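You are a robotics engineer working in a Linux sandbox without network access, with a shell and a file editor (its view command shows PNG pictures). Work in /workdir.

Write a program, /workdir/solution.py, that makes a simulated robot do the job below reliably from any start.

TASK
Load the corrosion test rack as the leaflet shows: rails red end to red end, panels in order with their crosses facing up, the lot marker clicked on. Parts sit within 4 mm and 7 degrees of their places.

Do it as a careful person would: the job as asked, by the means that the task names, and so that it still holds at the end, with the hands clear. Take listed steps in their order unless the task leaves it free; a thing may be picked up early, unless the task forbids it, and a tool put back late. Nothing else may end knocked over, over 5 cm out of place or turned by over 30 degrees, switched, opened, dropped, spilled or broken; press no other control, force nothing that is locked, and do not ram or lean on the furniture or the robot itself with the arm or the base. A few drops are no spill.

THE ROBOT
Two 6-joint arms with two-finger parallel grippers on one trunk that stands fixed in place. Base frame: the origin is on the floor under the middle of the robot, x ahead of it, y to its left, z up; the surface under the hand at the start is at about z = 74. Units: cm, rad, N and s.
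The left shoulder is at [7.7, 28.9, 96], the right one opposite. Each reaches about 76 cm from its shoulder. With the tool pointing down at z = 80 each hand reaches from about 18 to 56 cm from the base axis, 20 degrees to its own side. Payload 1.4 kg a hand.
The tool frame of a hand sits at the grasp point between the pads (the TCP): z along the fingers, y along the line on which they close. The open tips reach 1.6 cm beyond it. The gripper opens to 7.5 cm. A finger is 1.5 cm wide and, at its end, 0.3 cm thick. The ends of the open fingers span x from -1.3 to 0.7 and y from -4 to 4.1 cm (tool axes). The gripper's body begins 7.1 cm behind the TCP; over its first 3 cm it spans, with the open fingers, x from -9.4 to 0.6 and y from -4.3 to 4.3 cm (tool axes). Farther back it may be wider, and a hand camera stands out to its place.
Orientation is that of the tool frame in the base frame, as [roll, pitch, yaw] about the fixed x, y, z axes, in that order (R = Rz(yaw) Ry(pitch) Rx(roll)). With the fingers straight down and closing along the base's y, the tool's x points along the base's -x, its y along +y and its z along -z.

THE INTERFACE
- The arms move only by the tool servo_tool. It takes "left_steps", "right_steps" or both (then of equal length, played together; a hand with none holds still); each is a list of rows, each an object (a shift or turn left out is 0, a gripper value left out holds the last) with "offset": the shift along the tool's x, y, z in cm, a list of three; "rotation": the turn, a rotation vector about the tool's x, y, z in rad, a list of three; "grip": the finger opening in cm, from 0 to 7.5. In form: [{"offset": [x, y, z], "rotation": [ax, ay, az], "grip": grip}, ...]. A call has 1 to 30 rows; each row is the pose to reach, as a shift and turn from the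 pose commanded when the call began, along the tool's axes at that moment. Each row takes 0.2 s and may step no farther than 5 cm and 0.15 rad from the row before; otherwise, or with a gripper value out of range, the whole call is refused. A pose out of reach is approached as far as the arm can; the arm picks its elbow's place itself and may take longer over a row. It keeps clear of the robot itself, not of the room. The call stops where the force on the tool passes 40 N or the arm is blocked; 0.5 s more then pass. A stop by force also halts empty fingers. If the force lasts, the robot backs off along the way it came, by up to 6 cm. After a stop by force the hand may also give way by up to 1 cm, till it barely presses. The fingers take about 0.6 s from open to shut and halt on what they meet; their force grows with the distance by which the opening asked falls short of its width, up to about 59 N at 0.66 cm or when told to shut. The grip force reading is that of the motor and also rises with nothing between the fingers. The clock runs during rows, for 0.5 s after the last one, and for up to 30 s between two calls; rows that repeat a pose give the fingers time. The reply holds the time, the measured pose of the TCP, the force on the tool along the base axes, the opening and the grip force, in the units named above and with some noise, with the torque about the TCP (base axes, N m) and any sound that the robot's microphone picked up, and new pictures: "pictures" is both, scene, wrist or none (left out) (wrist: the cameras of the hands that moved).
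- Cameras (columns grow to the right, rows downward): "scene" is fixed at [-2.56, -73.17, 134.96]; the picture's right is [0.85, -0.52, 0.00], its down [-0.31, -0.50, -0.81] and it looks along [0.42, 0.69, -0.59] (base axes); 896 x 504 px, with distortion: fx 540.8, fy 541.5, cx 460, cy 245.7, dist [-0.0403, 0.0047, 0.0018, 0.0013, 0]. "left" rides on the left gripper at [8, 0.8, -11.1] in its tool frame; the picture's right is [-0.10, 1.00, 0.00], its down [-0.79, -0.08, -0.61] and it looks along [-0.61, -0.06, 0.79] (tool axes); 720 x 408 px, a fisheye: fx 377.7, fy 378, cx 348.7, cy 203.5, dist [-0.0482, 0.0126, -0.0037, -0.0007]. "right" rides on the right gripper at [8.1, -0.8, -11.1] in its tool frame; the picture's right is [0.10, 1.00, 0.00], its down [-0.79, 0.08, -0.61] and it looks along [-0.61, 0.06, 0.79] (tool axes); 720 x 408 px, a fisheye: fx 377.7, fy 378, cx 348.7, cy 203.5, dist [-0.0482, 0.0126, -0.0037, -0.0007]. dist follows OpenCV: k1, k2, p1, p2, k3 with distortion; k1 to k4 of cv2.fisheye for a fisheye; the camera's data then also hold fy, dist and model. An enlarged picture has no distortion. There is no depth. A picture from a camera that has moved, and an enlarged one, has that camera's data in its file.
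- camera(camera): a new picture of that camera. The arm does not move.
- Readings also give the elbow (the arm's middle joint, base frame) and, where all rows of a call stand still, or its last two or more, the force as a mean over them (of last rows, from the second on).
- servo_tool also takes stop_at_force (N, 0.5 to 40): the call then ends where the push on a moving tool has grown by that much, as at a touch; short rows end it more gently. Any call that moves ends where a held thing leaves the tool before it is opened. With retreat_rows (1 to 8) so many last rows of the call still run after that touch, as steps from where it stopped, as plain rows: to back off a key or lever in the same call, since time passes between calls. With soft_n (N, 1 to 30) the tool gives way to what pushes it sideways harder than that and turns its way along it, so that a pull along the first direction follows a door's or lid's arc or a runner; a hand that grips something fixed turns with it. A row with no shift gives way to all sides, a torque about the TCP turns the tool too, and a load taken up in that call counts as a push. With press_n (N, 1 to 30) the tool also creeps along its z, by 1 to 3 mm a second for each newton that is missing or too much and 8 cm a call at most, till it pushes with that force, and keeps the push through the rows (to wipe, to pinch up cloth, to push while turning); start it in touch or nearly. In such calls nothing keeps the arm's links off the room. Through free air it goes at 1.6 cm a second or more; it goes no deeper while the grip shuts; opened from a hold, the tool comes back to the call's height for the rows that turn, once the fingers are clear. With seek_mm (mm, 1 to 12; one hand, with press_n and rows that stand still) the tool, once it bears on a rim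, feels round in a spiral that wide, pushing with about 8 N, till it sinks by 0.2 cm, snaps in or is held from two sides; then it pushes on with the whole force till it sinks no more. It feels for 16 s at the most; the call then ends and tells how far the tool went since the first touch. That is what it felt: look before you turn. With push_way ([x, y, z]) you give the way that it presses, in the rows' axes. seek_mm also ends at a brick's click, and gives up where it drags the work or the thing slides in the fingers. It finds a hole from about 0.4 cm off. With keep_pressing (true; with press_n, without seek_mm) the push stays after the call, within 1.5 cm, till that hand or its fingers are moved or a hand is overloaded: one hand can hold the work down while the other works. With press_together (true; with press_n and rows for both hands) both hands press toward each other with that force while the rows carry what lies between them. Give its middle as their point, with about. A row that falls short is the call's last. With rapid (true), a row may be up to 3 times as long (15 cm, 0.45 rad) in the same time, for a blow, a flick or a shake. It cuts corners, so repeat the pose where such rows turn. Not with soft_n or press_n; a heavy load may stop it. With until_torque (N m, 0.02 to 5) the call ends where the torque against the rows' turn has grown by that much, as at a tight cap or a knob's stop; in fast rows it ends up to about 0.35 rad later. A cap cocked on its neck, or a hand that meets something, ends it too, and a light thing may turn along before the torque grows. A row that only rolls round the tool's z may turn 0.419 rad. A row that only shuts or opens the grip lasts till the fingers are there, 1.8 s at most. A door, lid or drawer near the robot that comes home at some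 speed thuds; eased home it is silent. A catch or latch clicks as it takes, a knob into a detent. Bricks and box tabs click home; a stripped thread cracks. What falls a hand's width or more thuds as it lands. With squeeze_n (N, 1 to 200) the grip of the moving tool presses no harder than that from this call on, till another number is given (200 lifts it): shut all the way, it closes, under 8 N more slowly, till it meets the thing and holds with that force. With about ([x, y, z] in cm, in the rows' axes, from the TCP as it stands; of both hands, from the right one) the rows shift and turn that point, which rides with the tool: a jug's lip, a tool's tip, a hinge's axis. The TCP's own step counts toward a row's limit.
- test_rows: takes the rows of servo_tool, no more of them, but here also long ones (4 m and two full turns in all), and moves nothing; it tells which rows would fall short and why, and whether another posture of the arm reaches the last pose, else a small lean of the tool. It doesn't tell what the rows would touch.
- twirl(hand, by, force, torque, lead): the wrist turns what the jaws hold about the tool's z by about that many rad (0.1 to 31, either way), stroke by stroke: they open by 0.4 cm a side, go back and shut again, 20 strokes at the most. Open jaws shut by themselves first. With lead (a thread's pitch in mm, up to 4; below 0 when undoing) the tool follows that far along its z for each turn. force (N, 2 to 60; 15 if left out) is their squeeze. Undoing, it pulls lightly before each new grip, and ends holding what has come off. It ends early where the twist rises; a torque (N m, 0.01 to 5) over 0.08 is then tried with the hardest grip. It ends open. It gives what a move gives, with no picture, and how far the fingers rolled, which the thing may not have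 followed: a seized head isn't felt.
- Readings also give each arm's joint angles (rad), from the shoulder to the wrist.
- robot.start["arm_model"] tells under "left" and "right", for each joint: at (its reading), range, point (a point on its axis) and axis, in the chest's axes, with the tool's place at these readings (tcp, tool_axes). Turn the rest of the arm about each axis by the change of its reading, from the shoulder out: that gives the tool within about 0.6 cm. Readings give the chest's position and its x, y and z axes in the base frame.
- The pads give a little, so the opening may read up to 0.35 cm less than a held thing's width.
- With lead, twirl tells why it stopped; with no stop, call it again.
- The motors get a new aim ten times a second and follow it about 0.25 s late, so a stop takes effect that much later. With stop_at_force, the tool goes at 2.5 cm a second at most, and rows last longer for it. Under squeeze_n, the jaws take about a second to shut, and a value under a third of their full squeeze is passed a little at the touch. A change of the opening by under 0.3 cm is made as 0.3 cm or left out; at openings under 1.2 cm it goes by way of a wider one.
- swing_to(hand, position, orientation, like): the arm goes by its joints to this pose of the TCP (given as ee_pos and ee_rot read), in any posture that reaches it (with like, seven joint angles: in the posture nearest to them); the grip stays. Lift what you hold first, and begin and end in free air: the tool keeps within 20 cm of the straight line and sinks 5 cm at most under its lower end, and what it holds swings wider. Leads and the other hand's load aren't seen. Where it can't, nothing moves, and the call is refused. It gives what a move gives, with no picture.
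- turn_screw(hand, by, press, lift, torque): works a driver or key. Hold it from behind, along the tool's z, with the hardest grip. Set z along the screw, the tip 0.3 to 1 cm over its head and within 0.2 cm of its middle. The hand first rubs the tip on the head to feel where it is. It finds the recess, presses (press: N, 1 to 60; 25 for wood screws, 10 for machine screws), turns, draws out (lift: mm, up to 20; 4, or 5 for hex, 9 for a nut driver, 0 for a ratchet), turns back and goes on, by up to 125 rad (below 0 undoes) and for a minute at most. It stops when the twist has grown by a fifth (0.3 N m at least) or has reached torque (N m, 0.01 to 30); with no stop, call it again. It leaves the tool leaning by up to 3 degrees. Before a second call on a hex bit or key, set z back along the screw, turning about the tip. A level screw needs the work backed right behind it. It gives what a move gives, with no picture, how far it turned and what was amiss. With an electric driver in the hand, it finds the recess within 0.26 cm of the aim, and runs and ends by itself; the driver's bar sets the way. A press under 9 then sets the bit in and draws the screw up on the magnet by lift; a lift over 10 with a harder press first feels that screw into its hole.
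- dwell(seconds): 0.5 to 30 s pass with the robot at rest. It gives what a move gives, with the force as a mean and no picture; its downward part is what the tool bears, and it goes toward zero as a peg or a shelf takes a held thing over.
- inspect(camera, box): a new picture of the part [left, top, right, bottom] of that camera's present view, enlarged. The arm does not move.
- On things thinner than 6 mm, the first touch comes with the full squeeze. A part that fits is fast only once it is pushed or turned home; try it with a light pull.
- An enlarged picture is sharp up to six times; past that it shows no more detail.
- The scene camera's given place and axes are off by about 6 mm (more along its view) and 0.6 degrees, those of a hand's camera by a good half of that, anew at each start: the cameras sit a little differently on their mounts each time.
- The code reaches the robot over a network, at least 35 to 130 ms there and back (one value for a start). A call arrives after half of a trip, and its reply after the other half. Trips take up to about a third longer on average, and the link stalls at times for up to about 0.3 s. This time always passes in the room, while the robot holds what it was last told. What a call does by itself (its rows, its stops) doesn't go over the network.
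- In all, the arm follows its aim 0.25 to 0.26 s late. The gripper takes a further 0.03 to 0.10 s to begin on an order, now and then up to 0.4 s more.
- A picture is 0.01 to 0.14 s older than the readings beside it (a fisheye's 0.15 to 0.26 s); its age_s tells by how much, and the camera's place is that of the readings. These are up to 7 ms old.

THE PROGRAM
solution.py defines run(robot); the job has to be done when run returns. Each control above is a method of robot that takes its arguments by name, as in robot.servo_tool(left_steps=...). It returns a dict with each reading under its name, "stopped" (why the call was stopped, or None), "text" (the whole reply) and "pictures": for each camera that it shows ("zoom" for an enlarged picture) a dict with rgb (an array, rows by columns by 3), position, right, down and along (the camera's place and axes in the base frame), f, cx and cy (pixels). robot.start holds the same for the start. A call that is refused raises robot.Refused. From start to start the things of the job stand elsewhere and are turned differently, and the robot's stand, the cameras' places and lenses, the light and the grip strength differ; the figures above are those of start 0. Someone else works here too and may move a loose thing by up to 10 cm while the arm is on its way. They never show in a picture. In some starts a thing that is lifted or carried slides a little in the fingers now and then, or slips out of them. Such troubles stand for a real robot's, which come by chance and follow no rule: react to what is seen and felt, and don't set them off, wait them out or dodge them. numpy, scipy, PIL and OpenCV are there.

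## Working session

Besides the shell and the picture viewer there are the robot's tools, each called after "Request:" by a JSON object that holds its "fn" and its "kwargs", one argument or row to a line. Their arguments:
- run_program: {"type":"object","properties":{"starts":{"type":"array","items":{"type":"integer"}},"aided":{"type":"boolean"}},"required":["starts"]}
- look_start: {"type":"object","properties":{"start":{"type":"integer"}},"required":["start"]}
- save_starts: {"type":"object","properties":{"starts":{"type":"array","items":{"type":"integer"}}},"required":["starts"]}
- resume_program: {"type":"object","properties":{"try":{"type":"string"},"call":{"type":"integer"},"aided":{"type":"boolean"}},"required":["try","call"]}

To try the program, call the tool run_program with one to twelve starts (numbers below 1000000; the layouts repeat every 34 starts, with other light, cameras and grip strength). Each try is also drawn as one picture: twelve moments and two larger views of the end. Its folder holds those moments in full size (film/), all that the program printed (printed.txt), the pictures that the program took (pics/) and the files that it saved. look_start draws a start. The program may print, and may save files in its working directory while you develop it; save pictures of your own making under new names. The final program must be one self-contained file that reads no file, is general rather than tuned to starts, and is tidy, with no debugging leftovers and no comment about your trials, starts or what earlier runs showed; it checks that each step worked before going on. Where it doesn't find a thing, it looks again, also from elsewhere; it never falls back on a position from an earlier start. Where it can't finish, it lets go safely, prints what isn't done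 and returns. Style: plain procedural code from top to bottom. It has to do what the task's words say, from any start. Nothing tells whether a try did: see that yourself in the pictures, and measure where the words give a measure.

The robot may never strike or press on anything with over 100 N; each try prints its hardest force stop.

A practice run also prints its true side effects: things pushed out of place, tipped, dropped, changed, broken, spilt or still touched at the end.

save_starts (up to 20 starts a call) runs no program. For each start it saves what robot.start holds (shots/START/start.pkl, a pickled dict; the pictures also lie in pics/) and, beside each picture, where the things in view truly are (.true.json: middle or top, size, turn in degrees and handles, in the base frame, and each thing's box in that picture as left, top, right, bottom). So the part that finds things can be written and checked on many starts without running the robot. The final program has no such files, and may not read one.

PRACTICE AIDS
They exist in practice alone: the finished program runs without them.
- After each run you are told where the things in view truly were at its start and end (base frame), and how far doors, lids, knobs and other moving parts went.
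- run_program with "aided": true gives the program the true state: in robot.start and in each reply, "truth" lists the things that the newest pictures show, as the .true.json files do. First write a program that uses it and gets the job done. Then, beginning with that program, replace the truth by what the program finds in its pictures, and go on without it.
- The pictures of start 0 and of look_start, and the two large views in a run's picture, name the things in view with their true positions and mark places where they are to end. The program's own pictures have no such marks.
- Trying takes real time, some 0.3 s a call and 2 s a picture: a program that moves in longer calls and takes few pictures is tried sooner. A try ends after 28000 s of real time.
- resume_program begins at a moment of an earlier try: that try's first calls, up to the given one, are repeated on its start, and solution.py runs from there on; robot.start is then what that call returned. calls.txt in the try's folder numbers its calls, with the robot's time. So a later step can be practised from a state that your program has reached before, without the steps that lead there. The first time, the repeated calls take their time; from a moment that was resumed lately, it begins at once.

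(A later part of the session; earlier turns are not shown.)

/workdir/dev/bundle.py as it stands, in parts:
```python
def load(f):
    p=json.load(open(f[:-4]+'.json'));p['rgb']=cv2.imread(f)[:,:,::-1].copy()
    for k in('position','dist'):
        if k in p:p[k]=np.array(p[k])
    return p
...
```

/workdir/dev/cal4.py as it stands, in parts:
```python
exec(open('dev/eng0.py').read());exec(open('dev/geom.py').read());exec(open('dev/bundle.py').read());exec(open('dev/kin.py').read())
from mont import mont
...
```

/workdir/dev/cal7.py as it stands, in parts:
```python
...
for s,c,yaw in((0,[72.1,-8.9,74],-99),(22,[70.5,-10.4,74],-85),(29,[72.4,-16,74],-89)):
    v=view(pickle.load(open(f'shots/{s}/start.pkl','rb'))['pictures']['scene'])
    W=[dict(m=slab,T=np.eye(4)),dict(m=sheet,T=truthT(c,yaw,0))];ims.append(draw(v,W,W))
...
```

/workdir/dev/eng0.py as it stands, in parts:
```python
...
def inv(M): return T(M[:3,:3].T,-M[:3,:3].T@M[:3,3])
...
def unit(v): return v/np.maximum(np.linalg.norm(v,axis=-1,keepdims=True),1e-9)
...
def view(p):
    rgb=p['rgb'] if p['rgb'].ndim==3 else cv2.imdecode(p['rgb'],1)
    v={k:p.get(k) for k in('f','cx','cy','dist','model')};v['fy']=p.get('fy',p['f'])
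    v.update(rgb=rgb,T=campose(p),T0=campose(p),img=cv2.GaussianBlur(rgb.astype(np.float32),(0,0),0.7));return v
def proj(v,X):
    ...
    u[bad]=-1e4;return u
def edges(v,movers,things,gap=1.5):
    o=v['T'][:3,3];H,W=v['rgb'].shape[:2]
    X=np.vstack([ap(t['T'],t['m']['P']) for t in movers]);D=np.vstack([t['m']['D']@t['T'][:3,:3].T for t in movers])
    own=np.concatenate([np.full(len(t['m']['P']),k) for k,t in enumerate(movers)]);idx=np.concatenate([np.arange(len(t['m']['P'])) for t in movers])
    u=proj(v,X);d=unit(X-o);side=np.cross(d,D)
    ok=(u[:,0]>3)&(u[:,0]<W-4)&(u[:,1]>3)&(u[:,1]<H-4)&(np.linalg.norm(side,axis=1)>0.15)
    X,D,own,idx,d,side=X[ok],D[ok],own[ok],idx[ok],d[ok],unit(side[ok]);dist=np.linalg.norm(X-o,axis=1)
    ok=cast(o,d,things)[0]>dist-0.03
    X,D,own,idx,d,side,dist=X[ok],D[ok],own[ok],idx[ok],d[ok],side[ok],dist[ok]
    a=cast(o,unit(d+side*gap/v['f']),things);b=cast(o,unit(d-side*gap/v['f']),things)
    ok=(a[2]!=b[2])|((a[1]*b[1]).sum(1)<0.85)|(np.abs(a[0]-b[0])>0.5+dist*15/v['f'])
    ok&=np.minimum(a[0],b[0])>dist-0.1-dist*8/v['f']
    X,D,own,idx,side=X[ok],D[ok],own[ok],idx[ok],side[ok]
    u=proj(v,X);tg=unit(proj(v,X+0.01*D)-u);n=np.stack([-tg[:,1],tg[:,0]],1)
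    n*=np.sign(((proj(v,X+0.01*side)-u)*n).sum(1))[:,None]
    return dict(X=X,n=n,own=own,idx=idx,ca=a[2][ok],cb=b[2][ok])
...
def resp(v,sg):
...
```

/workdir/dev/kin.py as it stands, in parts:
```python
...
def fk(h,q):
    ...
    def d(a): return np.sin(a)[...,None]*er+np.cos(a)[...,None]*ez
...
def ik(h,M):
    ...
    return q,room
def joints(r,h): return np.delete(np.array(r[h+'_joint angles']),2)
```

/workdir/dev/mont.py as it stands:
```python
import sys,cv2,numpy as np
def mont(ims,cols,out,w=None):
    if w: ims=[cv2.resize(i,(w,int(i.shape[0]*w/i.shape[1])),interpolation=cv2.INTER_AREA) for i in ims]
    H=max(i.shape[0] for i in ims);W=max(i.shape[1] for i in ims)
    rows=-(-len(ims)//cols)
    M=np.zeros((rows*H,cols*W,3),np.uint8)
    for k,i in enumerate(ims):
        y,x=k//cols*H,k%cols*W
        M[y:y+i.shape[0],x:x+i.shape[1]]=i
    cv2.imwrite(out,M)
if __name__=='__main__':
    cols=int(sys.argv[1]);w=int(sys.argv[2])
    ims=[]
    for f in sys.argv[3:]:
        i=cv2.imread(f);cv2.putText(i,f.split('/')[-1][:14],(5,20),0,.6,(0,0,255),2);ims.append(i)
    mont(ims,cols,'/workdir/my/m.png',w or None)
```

View /workdir/start0/pics/000_scene.png

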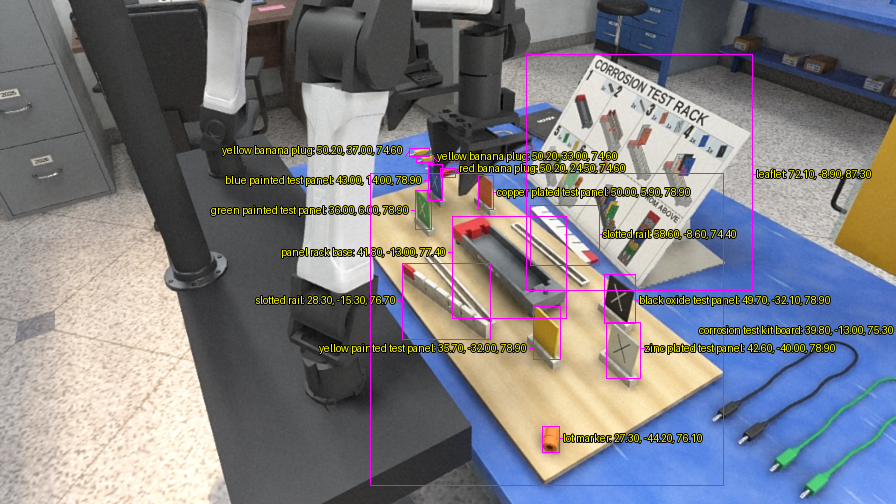

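```bash
cd /workdir; cat lay.py; python3 lay.py | cut -c1-330
```

```text
import json,numpy as np
for s in range(34):
    T={}
    for c in ['scene','right','left']:
        for t in json.load(open(f'shots/{s}/pics/000_{c}.true.json'))['things']:
            T[(t['name'],tuple(t['centre']))]=t
    L=list(T.values())
    P={t['name'].split()[0]:t for t in L if 'test panel' in t['name']}
    def f(n): return [t for t in L if n in t['name']]
    def g(t): return '(%.1f,%.1f,%.1f y%d t%d)'%(*t['centre'],t['yaw'],t['tilt'])
    c=np.mean([t['centre'] for t in P.values()],0)
    print(s,'np',len(P),'pc %.1f %.1f'%(c[0],c[1]),'base',*[g(t) for t in f('rack base')],'rails',*[g(t) for t in f('rail')],'mk',*[g(t) for t in f('marker')],'leaf',*[g(t) for t in f('leaflet')])
    odd=[(k,g(t)) for k,t in P.items() if t['tilt']!=0 or abs(t['centre'][2]-78.9)>.1]
    print('      ',' '.join('%s %.0f,%.0f,%d'%(k[:3],t['centre'][0]-c[0],t['centre'][1]-c[1],t['yaw']) for k,t in sorted(P.items())),odd)
0 np 6 pc 42.8 -13.0 base (41.8,-13.0,77.4 y-90 t0) rails (28.3,-15.3,76.7 y-78 t0) (58.6,-8.6,74.4 y82 t90) mk (27.3,-44.2,76.1 y-47 t90) leaf (72.1,-8.9,87.3 y-99 t0)
       bla 7,-19,180 blu 0,27,180 cop 7,19,0 gre -7,19,180 yel -7,-19,0 zin -0,-27,180 []
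1 np 6 pc 48.4 -9.0 base (47.4,-9.0,77.4 y-91 t0) rails (37.9,-8.9,76.7 y-91 t0) (56.9,-9.1,76.7 y89 t0) mk (43.9,-34.7,76.1 y103 t90) leaf
       bla 7,-19,179 blu 0,27,179 cop 7,19,-1 gre -7,19,179 yel -7,-19,-1 zin -0,-27,179 []
2 np 6 pc 43.2 -19.2 base (42.2,-19.2,77.4 y-89 t0) rails (32.7,-19.3,76.7 y-89 t0) (51.7,-19.2,76.7 y91 t0) mk (28.5,-39.3,76.1 y97 t90) leaf (71.0,-10.9,87.3 y-85 t0)
       bla 7,-19,-179 blu -0,27,-179 cop 7,19,1 gre -7,19,-179 yel -7,-19,1 zin 0,-27,-179 []
3 np 6 pc 52.4 -14.8 base (36.5,-7.1,77.4 y89 t0) rails (41.9,-15.0,76.7 y-89 t0) (60.9,-14.7,76.7 y91 t0) mk (44.0,-39.5,76.1 y-134 t90) leaf
       bla 7,-19,-179 blu -0,27,-179 cop 7,19,1 gre -7,19,-179 yel -7,-19,1 zin 0,-27,-179 []
4 np 6 pc 37.7 -19.0 base (36.7,-19.0,77.4 y-90 t0) rails (27.2,-19.0,76.7 y-90 t0) (46.2,-19.0,76.7 y90 t0) mk (25.0,-45.2,76.1 y155 t90) leaf (65.3,-17.3,87.3 y-82 t0)
       bla 7,-19,-180 blu -0,27,-180 cop 7,19,0 gre -7,19,-180 yel -7,-19,0 zin 0,-27,-180 []
5 np 6 pc 43.2 -8.6 base (42.2,-8.7,77.4 y-89 t0) rails (35.6,-10.8,76.7 y95 t0) (51.7,-8.4,76.7 y91 t0) mk (29.5,-34.6,76.1 y-53 t90) leaf (71.7,-14.6,87.3 y-91 t0)
       bla 7,-19,-179 blu -1,27,-179 cop 7,19,1 gre -7,19,-179 yel -7,-19,1 zin 1,-27,-179 []
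6 np 6 pc 47.6 -13.3 base (46.6,-13.3,77.4 y-91 t0) rails (37.1,-13.2,76.7 y-91 t0) (56.1,-13.4,76.7 y89 t0) mk (26.0,-22.9,74.9 y-149 t90) leaf
       bla 7,-19,179 blu 0,27,179 cop 7,19,-1 gre -7,19,179 yel -7,-19,-1 zin -0,-27,179 []
7 np 6 pc 38.4 -18.9 base (39.8,-24.0,77.4 y-92 t0) rails (27.9,-18.7,76.7 y-91 t0) (49.8,-18.9,76.7 y91 t0) mk (24.4,-45.7,76.1 y-124 t90) leaf (65.4,-9.8,87.3 y-94 t0)
       bla 7,-19,179 blu 1,27,179 cop 7,19,-1 gre -7,19,179 yel -7,-19,-1 zin -1,-27,179 []
8 np 6 pc 47.8 -18.9 base (49.2,-17.5,77.4 y-95 t0) rails (37.3,-19.0,76.7 y-89 t0) (56.3,-18.8,76.7 y91 t0) mk (41.1,-44.7,76.1 y55 t90) leaf
       bla 7,-19,-179 blu -0,27,-179 cop 7,19,1 gre -7,19,-179 yel -7,-19,1 zin 0,-27,-179 []
9 np 6 pc 43.5 -13.9 base (42.5,-13.8,77.4 y-92 t0) rails (33.0,-13.5,76.7 y-92 t0) (54.7,-9.5,76.7 y-87 t0) mk (26.0,-47.0,76.1 y-74 t90) leaf (71.1,-10.6,87.3 y-94 t0)
       bla 6,-19,178 blu 1,27,178 cop 8,19,-2 gre -6,19,178 yel -8,-19,-2 zin -1,-27,178 []
10 np 6 pc 43.3 -15.0 base (42.3,-15.0,77.4 y-89 t0) rails (32.8,-15.2,76.7 y-89 t0) (51.8,-14.8,76.7 y91 t0) mk (31.1,-47.5,76.1 y3 t90) leaf
       bla 7,-19,-179 blu -1,27,-179 cop 7,19,1 gre -7,19,-179 yel -7,-19,1 zin 0,-27,-179 []
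11 np 6 pc 46.2 -19.4 base (28.5,-12.3,77.4 y-100 t0) rails (35.7,-19.3,76.7 y-91 t0) (54.7,-19.5,76.7 y89 t0) mk (32.7,-48.7,76.1 y-155 t90) leaf (74.0,-27.2,87.3 y-82 t0)
       bla 7,-19,179 blu 0,27,179 cop 7,19,-1 gre -7,19,179 yel -7,-19,-1 zin -0,-27,179 []
12 np 6 pc 37.3 -14.2 base (36.3,-14.2,77.4 y-88 t0) rails (26.8,-14.5,76.7 y-88 t0) (45.8,-13.8,76.7 y92 t0) mk (19.1,-18.5,76.1 y5 t90) leaf (63.3,-14.7,87.3 y-89 t0)
       bla 8,-19,-178 blu -1,27,-178 cop 6,19,2 gre -8,19,-178 yel -6,-19,2 zin 1,-27,-178 []
13 np 6 pc 42.0 -19.5 base (42.7,-13.0,77.4 y-88 t0) rails (35.1,-22.1,76.7 y97 t0) (50.4,-19.2,76.7 y92 t0) mk (23.1,-20.0,76.1 y171 t90) leaf (71.9,-10.6,87.3 y-98 t0)
       bla 8,-19,-178 blu -1,27,-178 cop 6,19,2 gre -8,19,-178 yel -6,-19,2 zin 1,-27,-178 []
14 np 6 pc 47.5 -14.0 base (46.5,-14.0,77.4 y-90 t0) rails (37.0,-14.0,76.7 y-90 t0) (56.0,-14.0,76.7 y90 t0) mk (37.8,-44.7,76.1 y-10 t90) leaf
       bla 7,-19,180 blu 0,27,180 cop 7,19,0 gre -7,19,180 yel -7,-19,0 zin 0,-27,180 []
15 np 6 pc 48.1 -22.8 base (47.1,-22.8,77.4 y-90 t0) rails (35.0,-19.8,76.7 y96 t0) (61.0,-23.2,76.7 y87 t0) mk (39.0,-55.0,76.1 y59 t90) leaf
       bla 7,-19,180 blu 0,27,180 cop 7,19,0 gre -7,19,180 yel -7,-19,0 zin -0,-27,180 []
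16 np 6 pc 47.7 -14.0 base (46.4,-17.4,77.4 y-99 t0) rails (37.2,-13.4,76.7 y-93 t0) (56.2,-14.4,76.7 y87 t0) mk (32.4,-47.7,76.1 y2 t90) leaf
       bla 6,-19,177 blu 1,27,177 cop 8,19,-3 gre -6,19,177 yel -8,-19,-3 zin -1,-27,177 []
17 np 6 pc 38.1 -9.3 base (37.1,-9.3,77.4 y-89 t0) rails (23.2,-12.3,76.7 y84 t0) (49.5,-13.4,76.7 y99 t0) mk (29.3,-44.4,76.1 y-10 t89) leaf
       bla 7,-19,-179 blu -1,27,-179 cop 7,19,1 gre -7,19,-179 yel -7,-19,1 zin 1,-27,-179 []
18 np 6 pc 42.4 30.9 base (43.0,5.9,77.4 y141 t0) rails (40.4,28.3,76.7 y-50 t0) (48.3,37.0,76.7 y135 t0) mk (54.6,12.9,76.1 y149 t90) leaf (59.9,56.0,87.3 y-34 t0)
       bla 18,-8,-135 blu -19,19,-135 cop -9,18,45 gre -18,8,-135 yel 9,-18,45 zin 19,-19,-135 []
19 np 6 pc 47.4 -24.6 base (46.4,-24.6,77.4 y-90 t0) rails (36.9,-24.7,76.7 y-90 t0) (52.4,-23.0,76.7 y85 t0) mk (39.4,-57.9,76.1 y-68 t90) leaf
       bla 7,-19,-180 blu -0,27,-180 cop 7,19,0 gre -7,19,-180 yel -7,-19,0 zin 0,-27,-180 []
20 np 6 pc 51.2 -9.1 base (34.3,-1.8,77.4 y91 t0) rails (40.7,-9.1,76.7 y-90 t0) (61.9,-11.5,76.7 y89 t0) mk (35.3,-31.0,76.1 y13 t90) leaf
       bla 7,-19,180 blu 0,27,180 cop 7,19,0 gre -7,19,180 yel -7,-19,0 zin -0,-27,180 []
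21 np 6 pc 53.8 -14.3 base (52.8,-14.3,77.4 y-91 t0) rails (43.3,-14.1,76.7 y-91 t0) (62.3,-14.5,76.7 y89 t0) mk (37.3,-48.2,76.1 y-2 t90) leaf
       bla 7,-19,179 blu 0,27,179 cop 7,19,-1 gre -7,19,179 yel -7,-19,-1 zin -0,-27,179 []
22 np 6 pc 42.8 -3.2 base (41.8,-3.2,77.4 y-90 t0) rails (34.8,-6.5,76.7 y-84 t0) (54.5,-4.8,76.7 y-92 t0) mk (24.3,-4.9,76.1 y124 t90) leaf (70.5,-10.4,87.3 y-85 t0)
       bla 7,-19,-180 blu -0,27,-180 cop 7,19,0 gre -7,19,-180 yel -7,-19,0 zin 0,-27,-180 []
23 np 6 pc 47.6 -8.3 base (28.0,-4.8,76.9 y92 t14) rails (37.1,-8.4,76.7 y-90 t0) (56.1,-8.3,76.7 y90 t0) mk (33.3,-35.8,76.1 y-150 t90) leaf
       bla 7,-19,-180 blu -0,27,-180 cop 7,19,0 gre -7,19,-180 yel -7,-19,0 zin 0,-27,-180 []
24 np 6 pc 56.7 0.4 base (42.1,-10.5,77.4 y139 t0) rails (49.2,-7.0,76.7 y-45 t0) (62.7,6.4,76.7 y135 t0) mk (72.3,-24.3,76.1 y84 t90) leaf
       bla 18,-9,-135 blu -19,19,-135 cop -8,18,45 gre -18,9,-135 yel 8,-18,45 zin 19,-19,-135 []
25 np 6 pc 47.5 -14.0 base (46.5,-14.0,77.4 y-90 t0) rails (37.0,-14.0,76.7 y-90 t0) (56.0,-14.0,76.7 y90 t0) mk (41.9,-39.4,76.1 y18 t90) leaf
       bla 7,-19,180 blu 0,27,180 cop 7,19,0 gre -7,19,180 yel -7,-19,0 zin 0,-27,180 []
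26 np 6 pc 37.5 -9.0 base (36.5,-9.0,77.4 y-90 t0) rails (27.0,-9.0,76.7 y-90 t0) (46.0,-9.0,76.7 y90 t0) mk (20.4,-10.7,76.1 y76 t90) leaf
       bla 7,-19,180 blu 0,27,180 cop 7,19,0 gre -7,19,180 yel -7,-19,0 zin 0,-27,180 []
27 np 6 pc 43.5 -14.9 base (42.8,-18.9,77.4 y93 t0) rails (33.0,-14.7,76.7 y-91 t0) (52.0,-15.1,76.7 y89 t0) mk (31.6,-54.9,74.9 y89 t90) leaf (70.4,-13.5,87.3 y-87 t0)
       bla 7,-19,179 blu 1,27,179 cop 7,19,-1 gre -7,19,179 yel -7,-19,-1 zin -1,-27,179 []
28 np 6 pc 48.5 -19.9 base (47.5,-19.9,77.4 y-92 t0) rails (41.3,-16.0,76.7 y83 t0) (57.0,-20.2,76.7 y88 t0) mk (34.4,-41.8,76.1 y0 t90) leaf
       bla 6,-19,178 blu 1,27,178 cop 8,19,-2 gre -6,19,178 yel -8,-19,-2 zin -1,-27,178 []
29 np 6 pc 42.5 -9.0 base (41.5,-9.0,77.4 y-90 t0) rails (32.0,-9.0,76.7 y-90 t0) (58.6,-10.3,74.4 y98 t90) mk (27.7,-39.2,76.1 y73 t90) leaf (72.4,-16.0,87.3 y-89 t0)
       bla 7,-19,180 blu 0,27,180 cop 7,19,0 gre -7,19,180 yel -7,-19,0 zin 0,-27,180 []
30 np 6 pc 51.4 -8.9 base (52.4,-17.8,77.4 y92 t0) rails (40.9,-8.6,76.7 y-92 t0) (59.9,-9.1,76.7 y88 t0) mk (33.8,-13.2,76.1 y-44 t90) leaf
       bla 6,-19,178 blu 1,27,178 cop 7,19,-2 gre -6,19,178 yel -8,-19,-2 zin -1,-27,178 []
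31 np 6 pc 38.6 -4.6 base (37.6,-4.6,77.4 y-92 t0) rails (28.1,-4.3,76.7 y-92 t0) (47.1,-4.9,76.7 y88 t0) mk (20.0,-30.0,76.1 y-2 t90) leaf
       bla 6,-19,178 blu 1,27,178 cop 8,19,-2 gre -6,19,178 yel -8,-19,-2 zin -1,-27,178 []
32 np 6 pc 47.5 -23.8 base (46.5,-23.8,77.4 y-91 t0) rails (37.0,-23.7,76.7 y-91 t0) (56.0,-23.9,76.7 y89 t0) mk (43.3,-54.1,76.1 y-24 t90) leaf
       bla 7,-19,179 blu 0,27,179 cop 7,19,-1 gre -7,19,179 yel -7,-19,-1 zin -0,-27,179 []
33 np 6 pc 47.5 -14.0 base (46.5,-14.0,77.4 y-90 t0) rails (37.0,-14.0,76.7 y-90 t0) (60.4,-10.1,76.7 y101 t0) mk (38.5,-47.7,76.1 y3 t90) leaf
       bla 7,-19,180 blu 0,27,180 cop 7,19,0 gre -7,19,180 yel -7,-19,0 zin 0,-27,180 []
```

```bash
cd /workdir; cat > dev/slab.py <<'E'
exec(open('dev/eng0.py').read())
from mont import mont
VS=[view(pickle.load(open(f'shots/{s}/start.pkl','rb'))['pictures']['scene']) for s in range(34)]
print([ (s,*v['T'][:3,3].round().astype(int).tolist()) for s,v in enumerate(VS)])
def lines(p):
    x0,x1,y,z1,z0=p
    return [((x1,-y,z1),(x1,y,z1)),((x0,-y,z1),(x0,y,z1)),((x0,-y,z1),(x1,-y,z1)),((x0,y,z1),(x1,y,z1)),((x0,-y,z0),(x1,-y,z0)),((x0,y,z0),(x1,y,z0)),((x1,y,z0),(x1,y,z1)),((x1,-y,z0),(x1,-y,z1))]
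t=np.linspace(.03,.97,25)[:,None]
RS=[(resp(v,3)*255).astype(np.uint8) for v in VS if not v.pop(('r',3),None) is 0 for _ in [0]]
for v in VS: v.pop(('r',3),None);v.pop('img')
def score(p):
    L=np.array(lines(p));X=(L[:,0,None]*(1-t)+L[:,1,None]*t).reshape(-1,3);D=np.repeat(unit(L[:,1]-L[:,0]),len(t),0);s=0
    for v,R in zip(VS,RS):
        u=proj(v,X);d=proj(v,X+.01*D)-u;b=np.round(np.arctan2(d[:,0],-d[:,1])/np.pi*12).astype(int)%12
        ok=(u[:,0]>0)&(u[:,0]<895)&(u[:,1]>0)&(u[:,1]<503);u=u[ok].round().astype(int);s+=R[b[ok],u[:,1],u[:,0]].sum()
    return s
rng=np.random.default_rng(0);m=np.array([-9,15,41,87,82.]);sg=np.array([3,2,3,3,3.])
for it in range(12):
    Z=m+rng.normal(size=(300,5))*sg;sc=np.array([score(z) for z in Z]);top=Z[np.argsort(-sc.astype(float))[:20]];m=top.mean(0);sg=top.std(0)*1.2+.05
print(m,sg)
ims=[]
for s in(0,12,4,26,17,31):
    im=VS[s]['rgb'][:,:,::-1].copy()
    for a,b in lines(m):
        for u in proj(VS[s],np.array(a)*(1-t)+np.array(b)*t): cv2.circle(im,tuple(u.round().astype(int).tolist()),2,(0,255,0),-1)
    ims.append(im)
mont(ims,2,'my/m.png',800)
E
rm -f my/m.png; cd /workdir; python3 -W ignore -c "import sys;sys.path.insert(0,'dev');exec(open('dev/slab.py').read())"
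```

```text
[(0, -3, -73, 135), (1, 16, 47, 171), (2, 4, 42, 165), (3, 24, -21, 175), (4, -13, 24, 139), (5, -20, -125, 178), (6, 21, -72, 146), (7, 22, 59, 110), (8, 14, 76, 195), (9, 9, -80, 138), (10, 16, -32, 171), (11, -13, 21, 154), (12, -2, -72, 137), (13, 7, 70, 185), (14, -3, -107, 151), (15, 15, 55, 161), (16, 1, 42, 167), (17, 7, -7, 173), (18, 75, -48, 153), (19, 17, -86, 147), (20, 29, -3, 178), (21, -1, 45, 163), (22, 5, -94, 157), (23, 5, 92, 155), (24, 94, -69, 146), (25, 26, -30, 170), (26, 18, -67, 147), (27, 23, -85, 146), (28, 24, -41, 170), (29, -27, -117, 185), (30, 0, 80, 153), (31, 16, 53, 143), (32, 8, -74, 151), (33, 28, -75, 150)]
[-7.688 16.971 43.558 85.668 85.721] [0.146 0.103 0.109 0.137 0.143]
```

View /workdir/my/m.png

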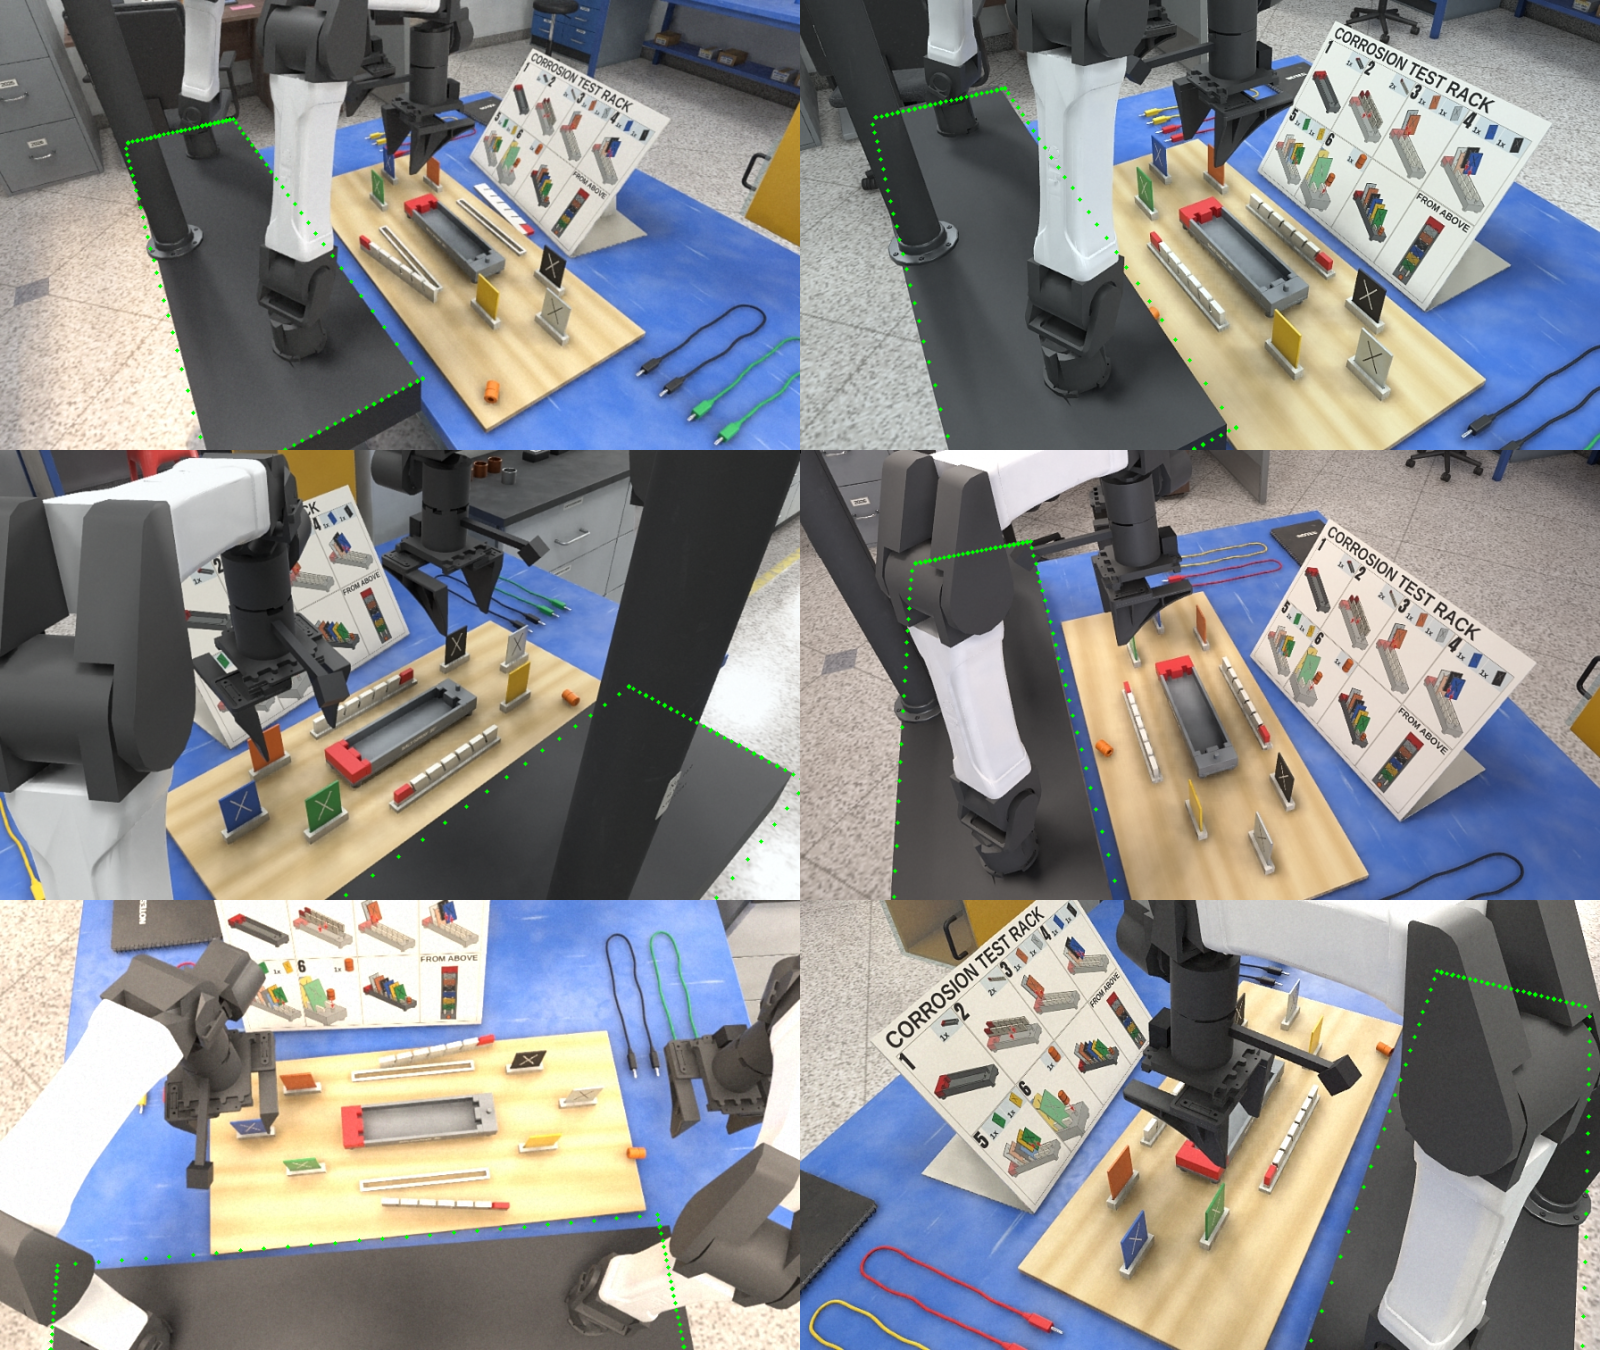

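```bash
mkdir -p /workdir/src; cd /workdir; cat > src/10_head.py <<'E'
"""Loads the corrosion test rack: two rails, six panels and the lot marker.

The program keeps a 3-D model of the kit and fits its edges to the pictures. That tells where
the things lie, where a hand truly is and how a part sits in the fingers. Grasps and paths are
chosen against the same model. Lengths are in cm; a pose is a 4 x 4 matrix.
"""
import cv2
import numpy as np
from numpy.linalg import inv, norm
from scipy.optimize import linear_sum_assignment
from scipy.spatial import ConvexHull
from scipy.spatial.transform import Rotation

HANDS = ('left', 'right')
OTHER = {'left': 'right', 'right': 'left'}
PANELS = ('zinc', 'copper', 'black', 'blue', 'yellow', 'green')  # from the red end, as in the leaflet
RAILS = ('first rail', 'second rail')
TABLE_Z, BOARD_Z = 74.0, 75.2
X, Y, Z = np.eye(3)

STATE = {}   # the robot, the scene camera and other things that are learned as the job goes on
ARMS = {}    # for each hand: its readings, what it holds and how far the readings are off
THINGS = {}  # for each thing that has been found: its kind, its pose and the hand that holds it
CACHE = {}
RANDOM = np.random.default_rng(0)


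# ---------------------------------------------------------------- poses

def frame(shift=(0, 0, 0), turn=(0, 0, 0)):
    """A pose from a shift and a rotation vector; either may be a stack."""
    shift, turn = np.broadcast_arrays(np.asarray(shift, float), np.asarray(turn, float))
    pose = np.zeros(shift.shape[:-1] + (4, 4))
    pose[..., :3, :3] = Rotation.from_rotvec(turn.reshape(-1, 3).copy()).as_matrix().reshape(shift.shape + (3,))
    pose[..., :3, 3] = shift
    pose[..., 3, 3] = 1
    return pose


def from_axes(y, z, origin):
    pose = np.eye(4)
    pose[:3] = np.column_stack([np.cross(y, z), y, z, origin])
    return pose


def turn_of(pose):
    return Rotation.from_matrix(pose[..., :3, :3].reshape(-1, 3, 3)).as_rotvec().reshape(pose.shape[:-2] + (3,))


def apply(pose, points):
    return np.asarray(points, float) @ np.swapaxes(pose[..., :3, :3], -1, -2) + pose[..., None, :3, 3]


def shifted(pose, shift):
    return frame(shift) @ pose


def moved(pose, change):
    """The pose after a shift and a turn about its own origin, both in base axes."""
    new = frame(turn=change[3:]) @ pose
    new[:3, 3] = pose[:3, 3] + change[:3]
    return new


def change_of(old, new):
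    return np.concatenate([new[..., :3, 3] - old[..., :3, 3], turn_of(new @ inv(old))], -1)


def apart(one, other):
    """The distance and the angle between two poses."""
    change = change_of(one, other)
    return norm(change[..., :3], axis=-1), norm(change[..., 3:], axis=-1)


def unit(vectors):
    return vectors / np.maximum(norm(vectors, axis=-1, keepdims=True), 1e-9)


def cached(key, make):
    if key not in CACHE:
        CACHE[key] = make()
    return CACHE[key]
E
cat > src/20_shapes.py <<'E'


# ---------------------------------------------------------------- shapes
# A shape is a list of convex solids, each with its paint. Base and rail have their red end at -x,
# a panel has its cross at +x, and the marker has its hole at -z.

LEAN = np.radians(20)
SLOTS = -7.381 + 2.897 * np.arange(6)  # along a rail, at its top
SLOT_FLOOR, RACK_FLOOR, RACK_TOP, PEG_X = 1.34, 1.55, 3.4, 11.4
PANEL_HOLDERS = ((3, -27), (10, 19), (10, -19), (3, 27), (-4, -19), (-4, 19))  # on the board
RAIL_HOLDERS = (-7.5, 11.5)
FINGER = ((1.46, -0.67, 0.54, 0.0, 0.29), (-1.24, -2.93, 0.65, 0.06, 0.74), (-5.5, -7.24, 0.6, 0.45, 2.5))


def block(x0, x1, y0, y1, z0, z1):
    return [(x, y, z) for x in (x0, x1) for y in (y0, y1) for z in (z0, z1)]


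def lathe(x, y, rings, sides=16):
    return [(x + r * np.cos(a), y + r * np.sin(a), z) for r, z in rings for a in np.arange(sides) * 2 * np.pi / sides]


def holder_solids(x, y, outer, inner, height):
    walls = [block(x + s * inner[0], x + s * outer[0], y - outer[1], y + outer[1], 0, height) for s in (-1, 1)]
    walls += [block(x - inner[0], x + inner[0], y + s * inner[1], y + s * outer[1], 0, height) for s in (-1, 1)]
    return [(wall, 'white') for wall in walls]


def board_solids():
    solids = [(block(-16, 16, -35, 35, TABLE_Z - BOARD_Z, 0), 'wood')]
    for x, y in PANEL_HOLDERS:
        solids += holder_solids(x, y, (0.703, 3.103), (0.178, 2.56), 1.42)
    for x in RAIL_HOLDERS:
        solids += holder_solids(x, 0, (0.882, 10.48), (0.469, 10.07), 0.72)
    return solids


def base_solids():
    low, top, edge = RACK_FLOOR, RACK_TOP, RACK_TOP - 0.15
    teeth = [[(t * y, z) for t in (-1, 1) for y, z in ((1.063, low), (1.063, edge), (0.92, top))]]
    teeth += [[(t * y, z) for y, z in ((3.275, low), (3.275, top), (2.08, top), (1.937, edge), (1.937, low))]
              for t in (-1, 1)]
    solids = [(block(-12.467, 12.467, -3.275, 3.275, 0.95, low), 'grey'),
              (lathe(PEG_X, 0, ((0.4, top), (0.4, 4.3), (0.3, 4.4))), 'grey')]
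    for s, paint in ((-1, 'red'), (1, 'grey')):
        solids.append((block(s * 10.067, s * 12.467, -3.275, 3.275, low, top), paint))
        solids += [([(s * x, y, z) for x in (9.186, 10.067) for y, z in tooth], paint) for tooth in teeth]
        solids.append((block(-9.186, 9.186, s * 2.778, s * 3.275, low, top), 'grey'))
        solids += [(lathe(s * 11.43, y, ((0.77, 0), (0.77, 0.95)), 12), 'grey') for y in (-2.42, 2.42)]
    return solids


def rail_solids():
    def wall(slot, side):
        return [(slot + (3 - z) * np.tan(LEAN) + side * half, z) for half, z in ((0.2, SLOT_FLOOR), (0.2, 2.84), (0.33, 3))]

    starts = [[(-10, SLOT_FLOOR), (-10, 3)]] + [wall(slot, 1) for slot in SLOTS]
    ends = [wall(slot, -1) for slot in SLOTS] + [[(10, SLOT_FLOOR), (10, 3)]]
    teeth = [[(x, y, z) for x, z in start + end for y in (-0.4, 0.4)] for start, end in zip(starts, ends)]
    return [(teeth[0], 'red')] + [(solid, 'white') for solid in teeth[1:] + [block(-10, 10, -0.4, 0.4, 0, SLOT_FLOOR)]]


def finger_solids(opening):
    solids = []
    for s in (-1, 1):
        cuts = [block(x0, x1, s * (opening / 2 + y0), s * (opening / 2 + y1), z, z)[::2] for z, x0, x1, y0, y1 in FINGER]
        solids += [(cuts[0] + cuts[1], 'dark'), (cuts[1] + cuts[2], 'dark')]
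    return solids


def palm_solids(opening):
    roots = [block(-9.4, 0.9, s * (opening / 2 - 0.1), s * (opening / 2 + 2.7), -7.2, -5.4) for s in (-1, 1)]
    return [(solid, 'dark') for solid in roots + [block(-9.4, 0.6, -5, 5, -10, -6.7)]]


SOLIDS = {
    'board': board_solids,
    'base': base_solids,
    'rail': rail_solids,
    'fingers': finger_solids,
    'palm': palm_solids,
    'panel': lambda: [(block(-0.15, 0.15, -2.5, 2.5, 0, 7.5), 'coat')],
    'marker': lambda: [(lathe(0, 0, ((0.84, -1.3), (0.9, -1.24), (0.9, 1.24), (0.84, 1.3)), 24), 'orange')],
    'leaflet': lambda: [([(x + d, y, z) for x, z in ((0, 0), (14.6, 26.5)) for d in (0, 0.2) for y in (-21, 21)], 'paper')],
    'chest': lambda: [(block(-7.7, 17, -43.5, 43.5, 80, 86), 'dark'), (lathe(-5, 0, ((3, 86), (3, 170)), 8), 'dark')],
    'link': lambda length, radius: [(lathe(0, 0, ((radius, -radius), (radius, length + radius)), 8), 'dark')],
}


def shape(kind, *sizes):
    """The solids of a kind of thing as sets of planes, and points along their edges."""
    def make():
        solids, points, ways = [], [], []
        for corners, paint in SOLIDS[kind](*sizes):
            corners = np.array(corners, float)
            hull = ConvexHull(corners)
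            same = np.abs(hull.equations[:, None] - hull.equations).max(-1) < 1e-3
            planes = hull.equations[~np.tril(same, -1).any(1)]
            middle = corners.mean(0)
            solids.append(dict(planes=planes, paint=paint, middle=middle, radius=norm(corners - middle, axis=1).max()))
            corners = corners[hull.vertices]
            on = (np.abs(corners @ planes[:, :3].T + planes[:, 3]) < 2e-3).astype(int)
            for a, b in corners[np.argwhere(np.triu(on @ on.T >= 2, 1))]:
                length = norm(b - a)
                count = max(1, int(length / (0.22 * max(1, np.sqrt(length / 5)))))
                points += [a + (b - a) * (k + 0.5) / count for k in range(count)]
                ways += [(b - a) / length] * count
        return dict(solids=solids, points=np.array(points), ways=np.array(ways))
    return cached(('shape', kind) + sizes, make)


def seat_pose(name, side=1):
    """Where a part belongs, in the frame of the base."""
    if name in RAILS:
        return frame((0, 1.5 * side, RACK_FLOOR))
    if name in PANELS:
        foot = SLOT_FLOOR + 0.05
        return frame((SLOTS[PANELS.index(name)] + (3 - foot) * np.tan(LEAN), 0, RACK_FLOOR + foot), -LEAN * Y)
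    return frame((PEG_X, 0, RACK_TOP + 1.3))
E
cat > src/30_arm.py <<'E'


# ---------------------------------------------------------------- arm geometry and clearance

SIDE = {'left': 1.0, 'right': -1.0}
LOWEST = np.array([-2.583, -1.535, 0.035, -1.535, 0.035, -2.059])
HIGHEST = np.array([3.019, 2.059, 3.054, 1.535, 3.106, 2.059])
SHOULDER_OUT, UPPER_ARM, FOREARM, ELBOW_BEND, WRIST, TOOL_LENGTH, TOOL_OFFSET = 2.0, 26.4, 25.22, 0.2404, 7.39, 16.65, 4.4


def arm_axis(hand):
    return np.array([6.0, 30.0 * SIDE[hand], 96.0])


def in_plane(azimuth, angle):
    """The direction at an angle from upright, in the plane of an arm."""
    return np.stack([np.sin(angle) * np.cos(azimuth), np.sin(angle) * np.sin(azimuth), np.cos(angle)], -1)


def forward(hand, joints):
    """The tool's pose, the places of shoulder, elbow, wrist and hub, and the axis of the hub."""
    q, side = np.moveaxis(np.asarray(joints, float), -1, 0), SIDE[hand]
    azimuth, pitch = -side * q[0], q[1] + q[2] + q[3]
    shoulder = arm_axis(hand) + SHOULDER_OUT * in_plane(azimuth, 0 * pitch + np.pi / 2)
    elbow = shoulder + UPPER_ARM * in_plane(azimuth, q[1])
    wrist = elbow + FOREARM * in_plane(azimuth, q[1] + q[2] - ELBOW_BEND)
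    along, inward = in_plane(azimuth, pitch), in_plane(azimuth, pitch + np.pi / 2)
    across, hub = np.cross(along, inward), wrist + WRIST * along
    swing, roll = (side * (q[4] - np.pi / 2))[..., None], (-side * q[5])[..., None]
    z = np.cos(swing) * along + np.sin(swing) * across
    x = np.cos(roll) * inward + np.sin(roll) * np.cross(z, inward)
    pose = np.zeros(pitch.shape + (4, 4))
    pose[..., :3, :] = np.stack([x, np.cross(z, x), z, hub + TOOL_LENGTH * z + TOOL_OFFSET * x], -1)
    pose[..., 3, 3] = 1
    return pose, (shoulder, elbow, wrist, hub, inward)


def solve(hand, pose):
    """The joint angles for a tool pose, and the room left to the nearest limit (below 0: out of reach)."""
    side, x, z = SIDE[hand], pose[..., :3, 0], pose[..., :3, 2]
    hub = pose[..., :3, 3] - TOOL_LENGTH * z - TOOL_OFFSET * x - arm_axis(hand)
    azimuth = np.arctan2(hub[..., 1], hub[..., 0])
    outward = in_plane(azimuth, 0 * azimuth + np.pi / 2)
    swing = np.arcsin(np.clip((z * np.cross(Z, outward)).sum(-1), -1, 1))
    pitch = np.arctan2((z * outward).sum(-1), z[..., 2]) % (2 * np.pi)
    out = np.hypot(hub[..., 0], hub[..., 1]) - SHOULDER_OUT - WRIST * np.sin(pitch)
    up = hub[..., 2] - WRIST * np.cos(pitch)
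    span = np.hypot(out, up)
    bend = np.arccos(np.clip((span ** 2 - UPPER_ARM ** 2 - FOREARM ** 2) / (2 * UPPER_ARM * FOREARM), -1, 1))
    lift = np.arctan2(out, up) - np.arctan2(FOREARM * np.sin(bend), UPPER_ARM + FOREARM * np.cos(bend))
    inward = in_plane(azimuth, pitch + np.pi / 2)
    roll = np.arctan2((x * np.cross(z, inward)).sum(-1), (x * inward).sum(-1))
    elbow = bend + ELBOW_BEND
    joints = np.stack([-side * azimuth, lift, elbow, pitch - lift - elbow, np.pi / 2 + side * swing, -side * roll], -1)
    return joints, np.minimum(np.minimum(joints - LOWEST, HIGHEST - joints).min(-1), 0.1 * (UPPER_ARM + FOREARM - span))


def hand_balls(opening):
    """Balls (x, y, z, radius) that cover a hand, with more margin the farther they are from the tips."""
    def make():
        balls, z, cuts = [], FINGER[0][0] - 0.17, np.array(FINGER[::-1]).T
        while z > -7:
            x0, x1, y0, y1 = (np.interp(z, cuts[0], row) for row in cuts[1:])
            r = (y1 - y0) / 2
            for x in np.linspace(x0 + r, x1 - r, min(4, int((x1 - x0) / (2 * r)) + 1)):
                balls += [(x, s * (opening / 2 + y0 + r), z, 1.1 * r + 0.02) for s in (-1, 1)]
            z -= max(2.2 * r, 0.5)
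        balls += [(x, y, -8.4, 2.1) for x in np.linspace(-8, -0.8, 4) for y in np.linspace(-3.6, 3.6, 4)]
        balls += [(-TOOL_OFFSET, 0, z, 3.7) for z in (-12, -15, -18)]
        return np.array(balls + [(8.8, 0, -12.1, 2.8), (5, 0, -12.8, 1.8), (1.5, 0, -13, 2)])
    return cached(('hand', round(opening, 1)), make)


def part_balls(kind, hold):
    """Balls that cover a part, in the frame that holds it."""
    if kind == 'rail':
        balls = [(x, 0, z, 0.45) for x in np.linspace(-9.6, 9.6, 13) for z in (0.4, 2.6)]
    elif kind == 'panel':
        balls = [(0, y, z, 0.25) for y in np.linspace(-2.35, 2.35, 4) for z in np.linspace(0.15, 7.35, 6)]
    else:
        balls = [(0, 0, z, 1.0) for z in (-0.5, 0.5)]
    balls = np.array(balls)
    return np.column_stack([apply(hold, balls[:, :3]), balls[:, 3]])


def arm_balls(hand, joints, balls):
    """The given balls of a hand and those of its arm, in the base frame."""
    tool, (shoulder, elbow, wrist, hub, inward) = forward(hand, joints)
    links = [(shoulder + (elbow - shoulder) * t, 6) for t in (0.5, 0.75, 1)]
    links += [(elbow + (wrist - elbow) * t, 5) for t in (0.25, 0.5, 0.75, 1)]
    links += [(hub - 5 * inward, 4.2), ((hub + wrist) / 2 - 4 * inward, 4.2)]
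    centres = np.concatenate([apply(tool, balls[:, :3]), np.stack([centre for centre, _ in links], -2)], -2)
    return centres.astype(np.float32), np.concatenate([balls[:, 3], [r for _, r in links]]).astype(np.float32)


BOXES = {
    'board': [(-16, 16, -35, 35, -2, 0)] + [(x - 0.7, x + 0.7, y - 3.1, y + 3.1, 0, 1.42) for x, y in PANEL_HOLDERS]
    + [(x - 0.88, x + 0.88, -10.5, 10.5, 0, 0.72) for x in RAIL_HOLDERS],
    'base': [(-12.5, 12.5, -3.3, 3.3, 0, RACK_FLOOR), (11, 11.8, -0.4, 0.4, 0, 4.4),
             (-12.5, -9.2, -3.3, 3.3, 0, RACK_TOP), (9.2, 12.5, -3.3, 3.3, 0, RACK_TOP),
             (-12.5, 12.5, -3.3, -2.78, 0, RACK_TOP), (-12.5, 12.5, 2.78, 3.3, 0, RACK_TOP)],
    'rail': [(-10, 10, -0.4, 0.4, 0, 3)],
    'panel': [(-0.15, 0.15, -2.5, 2.5, 0, 7.5)],
    'marker': [(-0.9, 0.9, -0.9, 0.9, -1.3, 1.3)],
}


def boxes_of(kind, pose):
    """Boxes that cover a thing, each as a pose and half sizes."""
    if kind == 'leaflet':
        return [(pose @ frame(turn=0.504 * Y) @ frame((5, 0, 15)), np.array([5.2, 21.5, 15.8]))]
    spans = np.array(BOXES[kind], float).reshape(-1, 3, 2)
    return [(pose @ frame(span.mean(1)), np.ptp(span, axis=1) / 2) for span in spans]


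def obstacles(skip=()):
    boxes = [(frame((0, 0, TABLE_Z - 50)), np.array([200, 200, 50])),
             (frame((4.6, 0, 83)), np.array([12.8, 44, 3.6])), (frame((-5, 0, 130)), np.array([4, 4, 45]))]
    for name, thing in THINGS.items():
        if name not in skip and not thing['hand']:
            boxes += boxes_of(thing['kind'], thing['pose'])
    return boxes


def box_gaps(centres, radii, boxes, far=4.0):
    """For each set of balls, the gap to the nearest box, up to a limit."""
    gaps = np.full(centres.shape[:-2], far)
    low, high = centres.reshape(-1, 3).min(0) - far - radii.max(), centres.reshape(-1, 3).max(0) + far + radii.max()
    for pose, half in boxes:
        reach = np.abs(pose[:3, :3]) @ half
        if (pose[:3, 3] + reach > low).all() and (pose[:3, 3] - reach < high).all():
            pose = pose.astype(np.float32)
            out = np.abs((centres - pose[:3, 3]) @ pose[:3, :3]) - half.astype(np.float32)
            inside = np.minimum(np.maximum(np.maximum(out[..., 0], out[..., 1]), out[..., 2]), 0)
            np.maximum(out, 0, out=out)
            gaps = np.minimum(gaps, (np.sqrt(np.einsum('...i,...i', out, out)) + inside - radii).min(-1))
    return gaps


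def ball_gaps(one, other):
    """The gap between two sets of balls, each given as centres and radii; the first may be a stack."""
    a, b = one[0] - other[0][0], other[0] - other[0][0]
    squares = (a * a).sum(-1)[..., None] + (b * b).sum(-1) - 2 * a @ b.T
    return ((np.sqrt(np.maximum(squares, 0)) - other[1]).min(-1) - one[1]).min(-1)
E
cat > dev/lib.py <<'E'
import glob,json,pickle,sys,time,re
sys.path.insert(0,'/workdir/dev')
from mont import mont
for f in sorted(glob.glob('/workdir/src/*.py')): exec(compile(open(f).read(),f,'exec'))
np.set_printoptions(precision=2,suppress=True,linewidth=170)
def truth_list(s):
    T={}
    for c in ['scene','right','left']:
        for t in json.load(open(f'/workdir/shots/{s}/pics/000_{c}.true.json'))['things']: T[(t['name'],tuple(t['centre']))]=t
    return list(T.values())
def truth_things(L):
    W={};rails=list(RAILS)
    def P(t,dz,extra=np.eye(4)): return frame(t['centre'],np.radians(t['yaw'])*Z)@extra@frame((0,0,-dz))
    for t in L:
        n=t['name']
        if 'rack base' in n: W['base']=('base',P(t,2.2,frame(turn=-np.radians(t['tilt'])*X)))
        elif 'rail' in n: W[rails.pop(0)]=('rail',P(t,1.5,frame(turn=np.radians(t['tilt'])*X)))
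        elif 'test panel' in n: W[n.split()[0]]=('panel',P(t,3.7))
        elif 'marker' in n: W['marker']=('marker',P(t,0,frame(turn=np.radians(t['tilt'])*Y)))
        elif 'leaflet' in n: W['leaflet']=('leaflet',frame((*t['centre'][:2],74),np.radians(t['yaw']+90)*Z)@frame((-9.65,0,0)))
    if all(p in W for p in PANELS):
        A=np.array([complex(*h) for h in PANEL_HOLDERS]);B=np.array([complex(*W[p][1][:2,3]) for p in PANELS])
        r=((B-B.mean())*np.conj(A-A.mean())).sum();r/=abs(r);c=B.mean()-r*A.mean()
        W['board']=('board',frame((c.real,c.imag,BOARD_Z),np.angle(r)*Z))
        if 'leaflet' not in W: W['leaflet']=('leaflet',W['board'][1]@frame((21,0,-1.2)))
    return {n:dict(kind=k,pose=p,hand=None) for n,(k,p) in W.items()}
E
cat > dev/t2.py <<'E'
exec(open('/workdir/dev/lib.py').read())
exec(open('/workdir/dev/kin.py').read().replace('def joints','def _j'))
q=RANDOM.uniform(LOWEST,HIGHEST,(1000,6))
for h in HANDS:
    print(np.abs(forward(h,q)[0]-fk(h,q)[0]).max(),np.abs(solve(h,fk(h,q)[0])[0]-ik(h,fk(h,q)[0])[0]).max())
print(len(hand_balls(3)))
for k in('board','base','rail','panel','marker'):print(k,len(shape(k)['points']))
# marker yaw convention and leaflet
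ims=[]
for s in(0,12,17,26,23,24):
    st=pickle.load(open(f'shots/{s}/start.pkl','rb'));W=truth_things(truth_list(s))
    exec(open('dev/eng0.py').read().split('def edges')[0],E:={})
    v=E['view'](st['pictures']['scene']);im=v['rgb'][:,:,::-1].copy()
    for n,t in W.items():
        if n in('leaflet','base')+RAILS:
            for u in E['proj'](v,apply(t['pose'],shape(t['kind'])['points'][::3])):cv2.circle(im,tuple(u.round().astype(int).tolist()),1,(0,255,0),-1)
    u=E['proj'](v,apply(W['marker']['pose'],[(0,0,-2),(0,0,-5)])).round().astype(int).tolist();cv2.line(im,u[0],u[1],(255,0,255),2)
    ims.append(im)
mont(ims,2,'my/m.png',800)
E
rm -f my/m.png; python3 dev/t2.py
```

```text
2.842170943040401e-14 5.10702591327572e-15
2.842170943040401e-14 5.10702591327572e-15
94
board 3532
base 1980
rail 852
panel 200
marker 408
```

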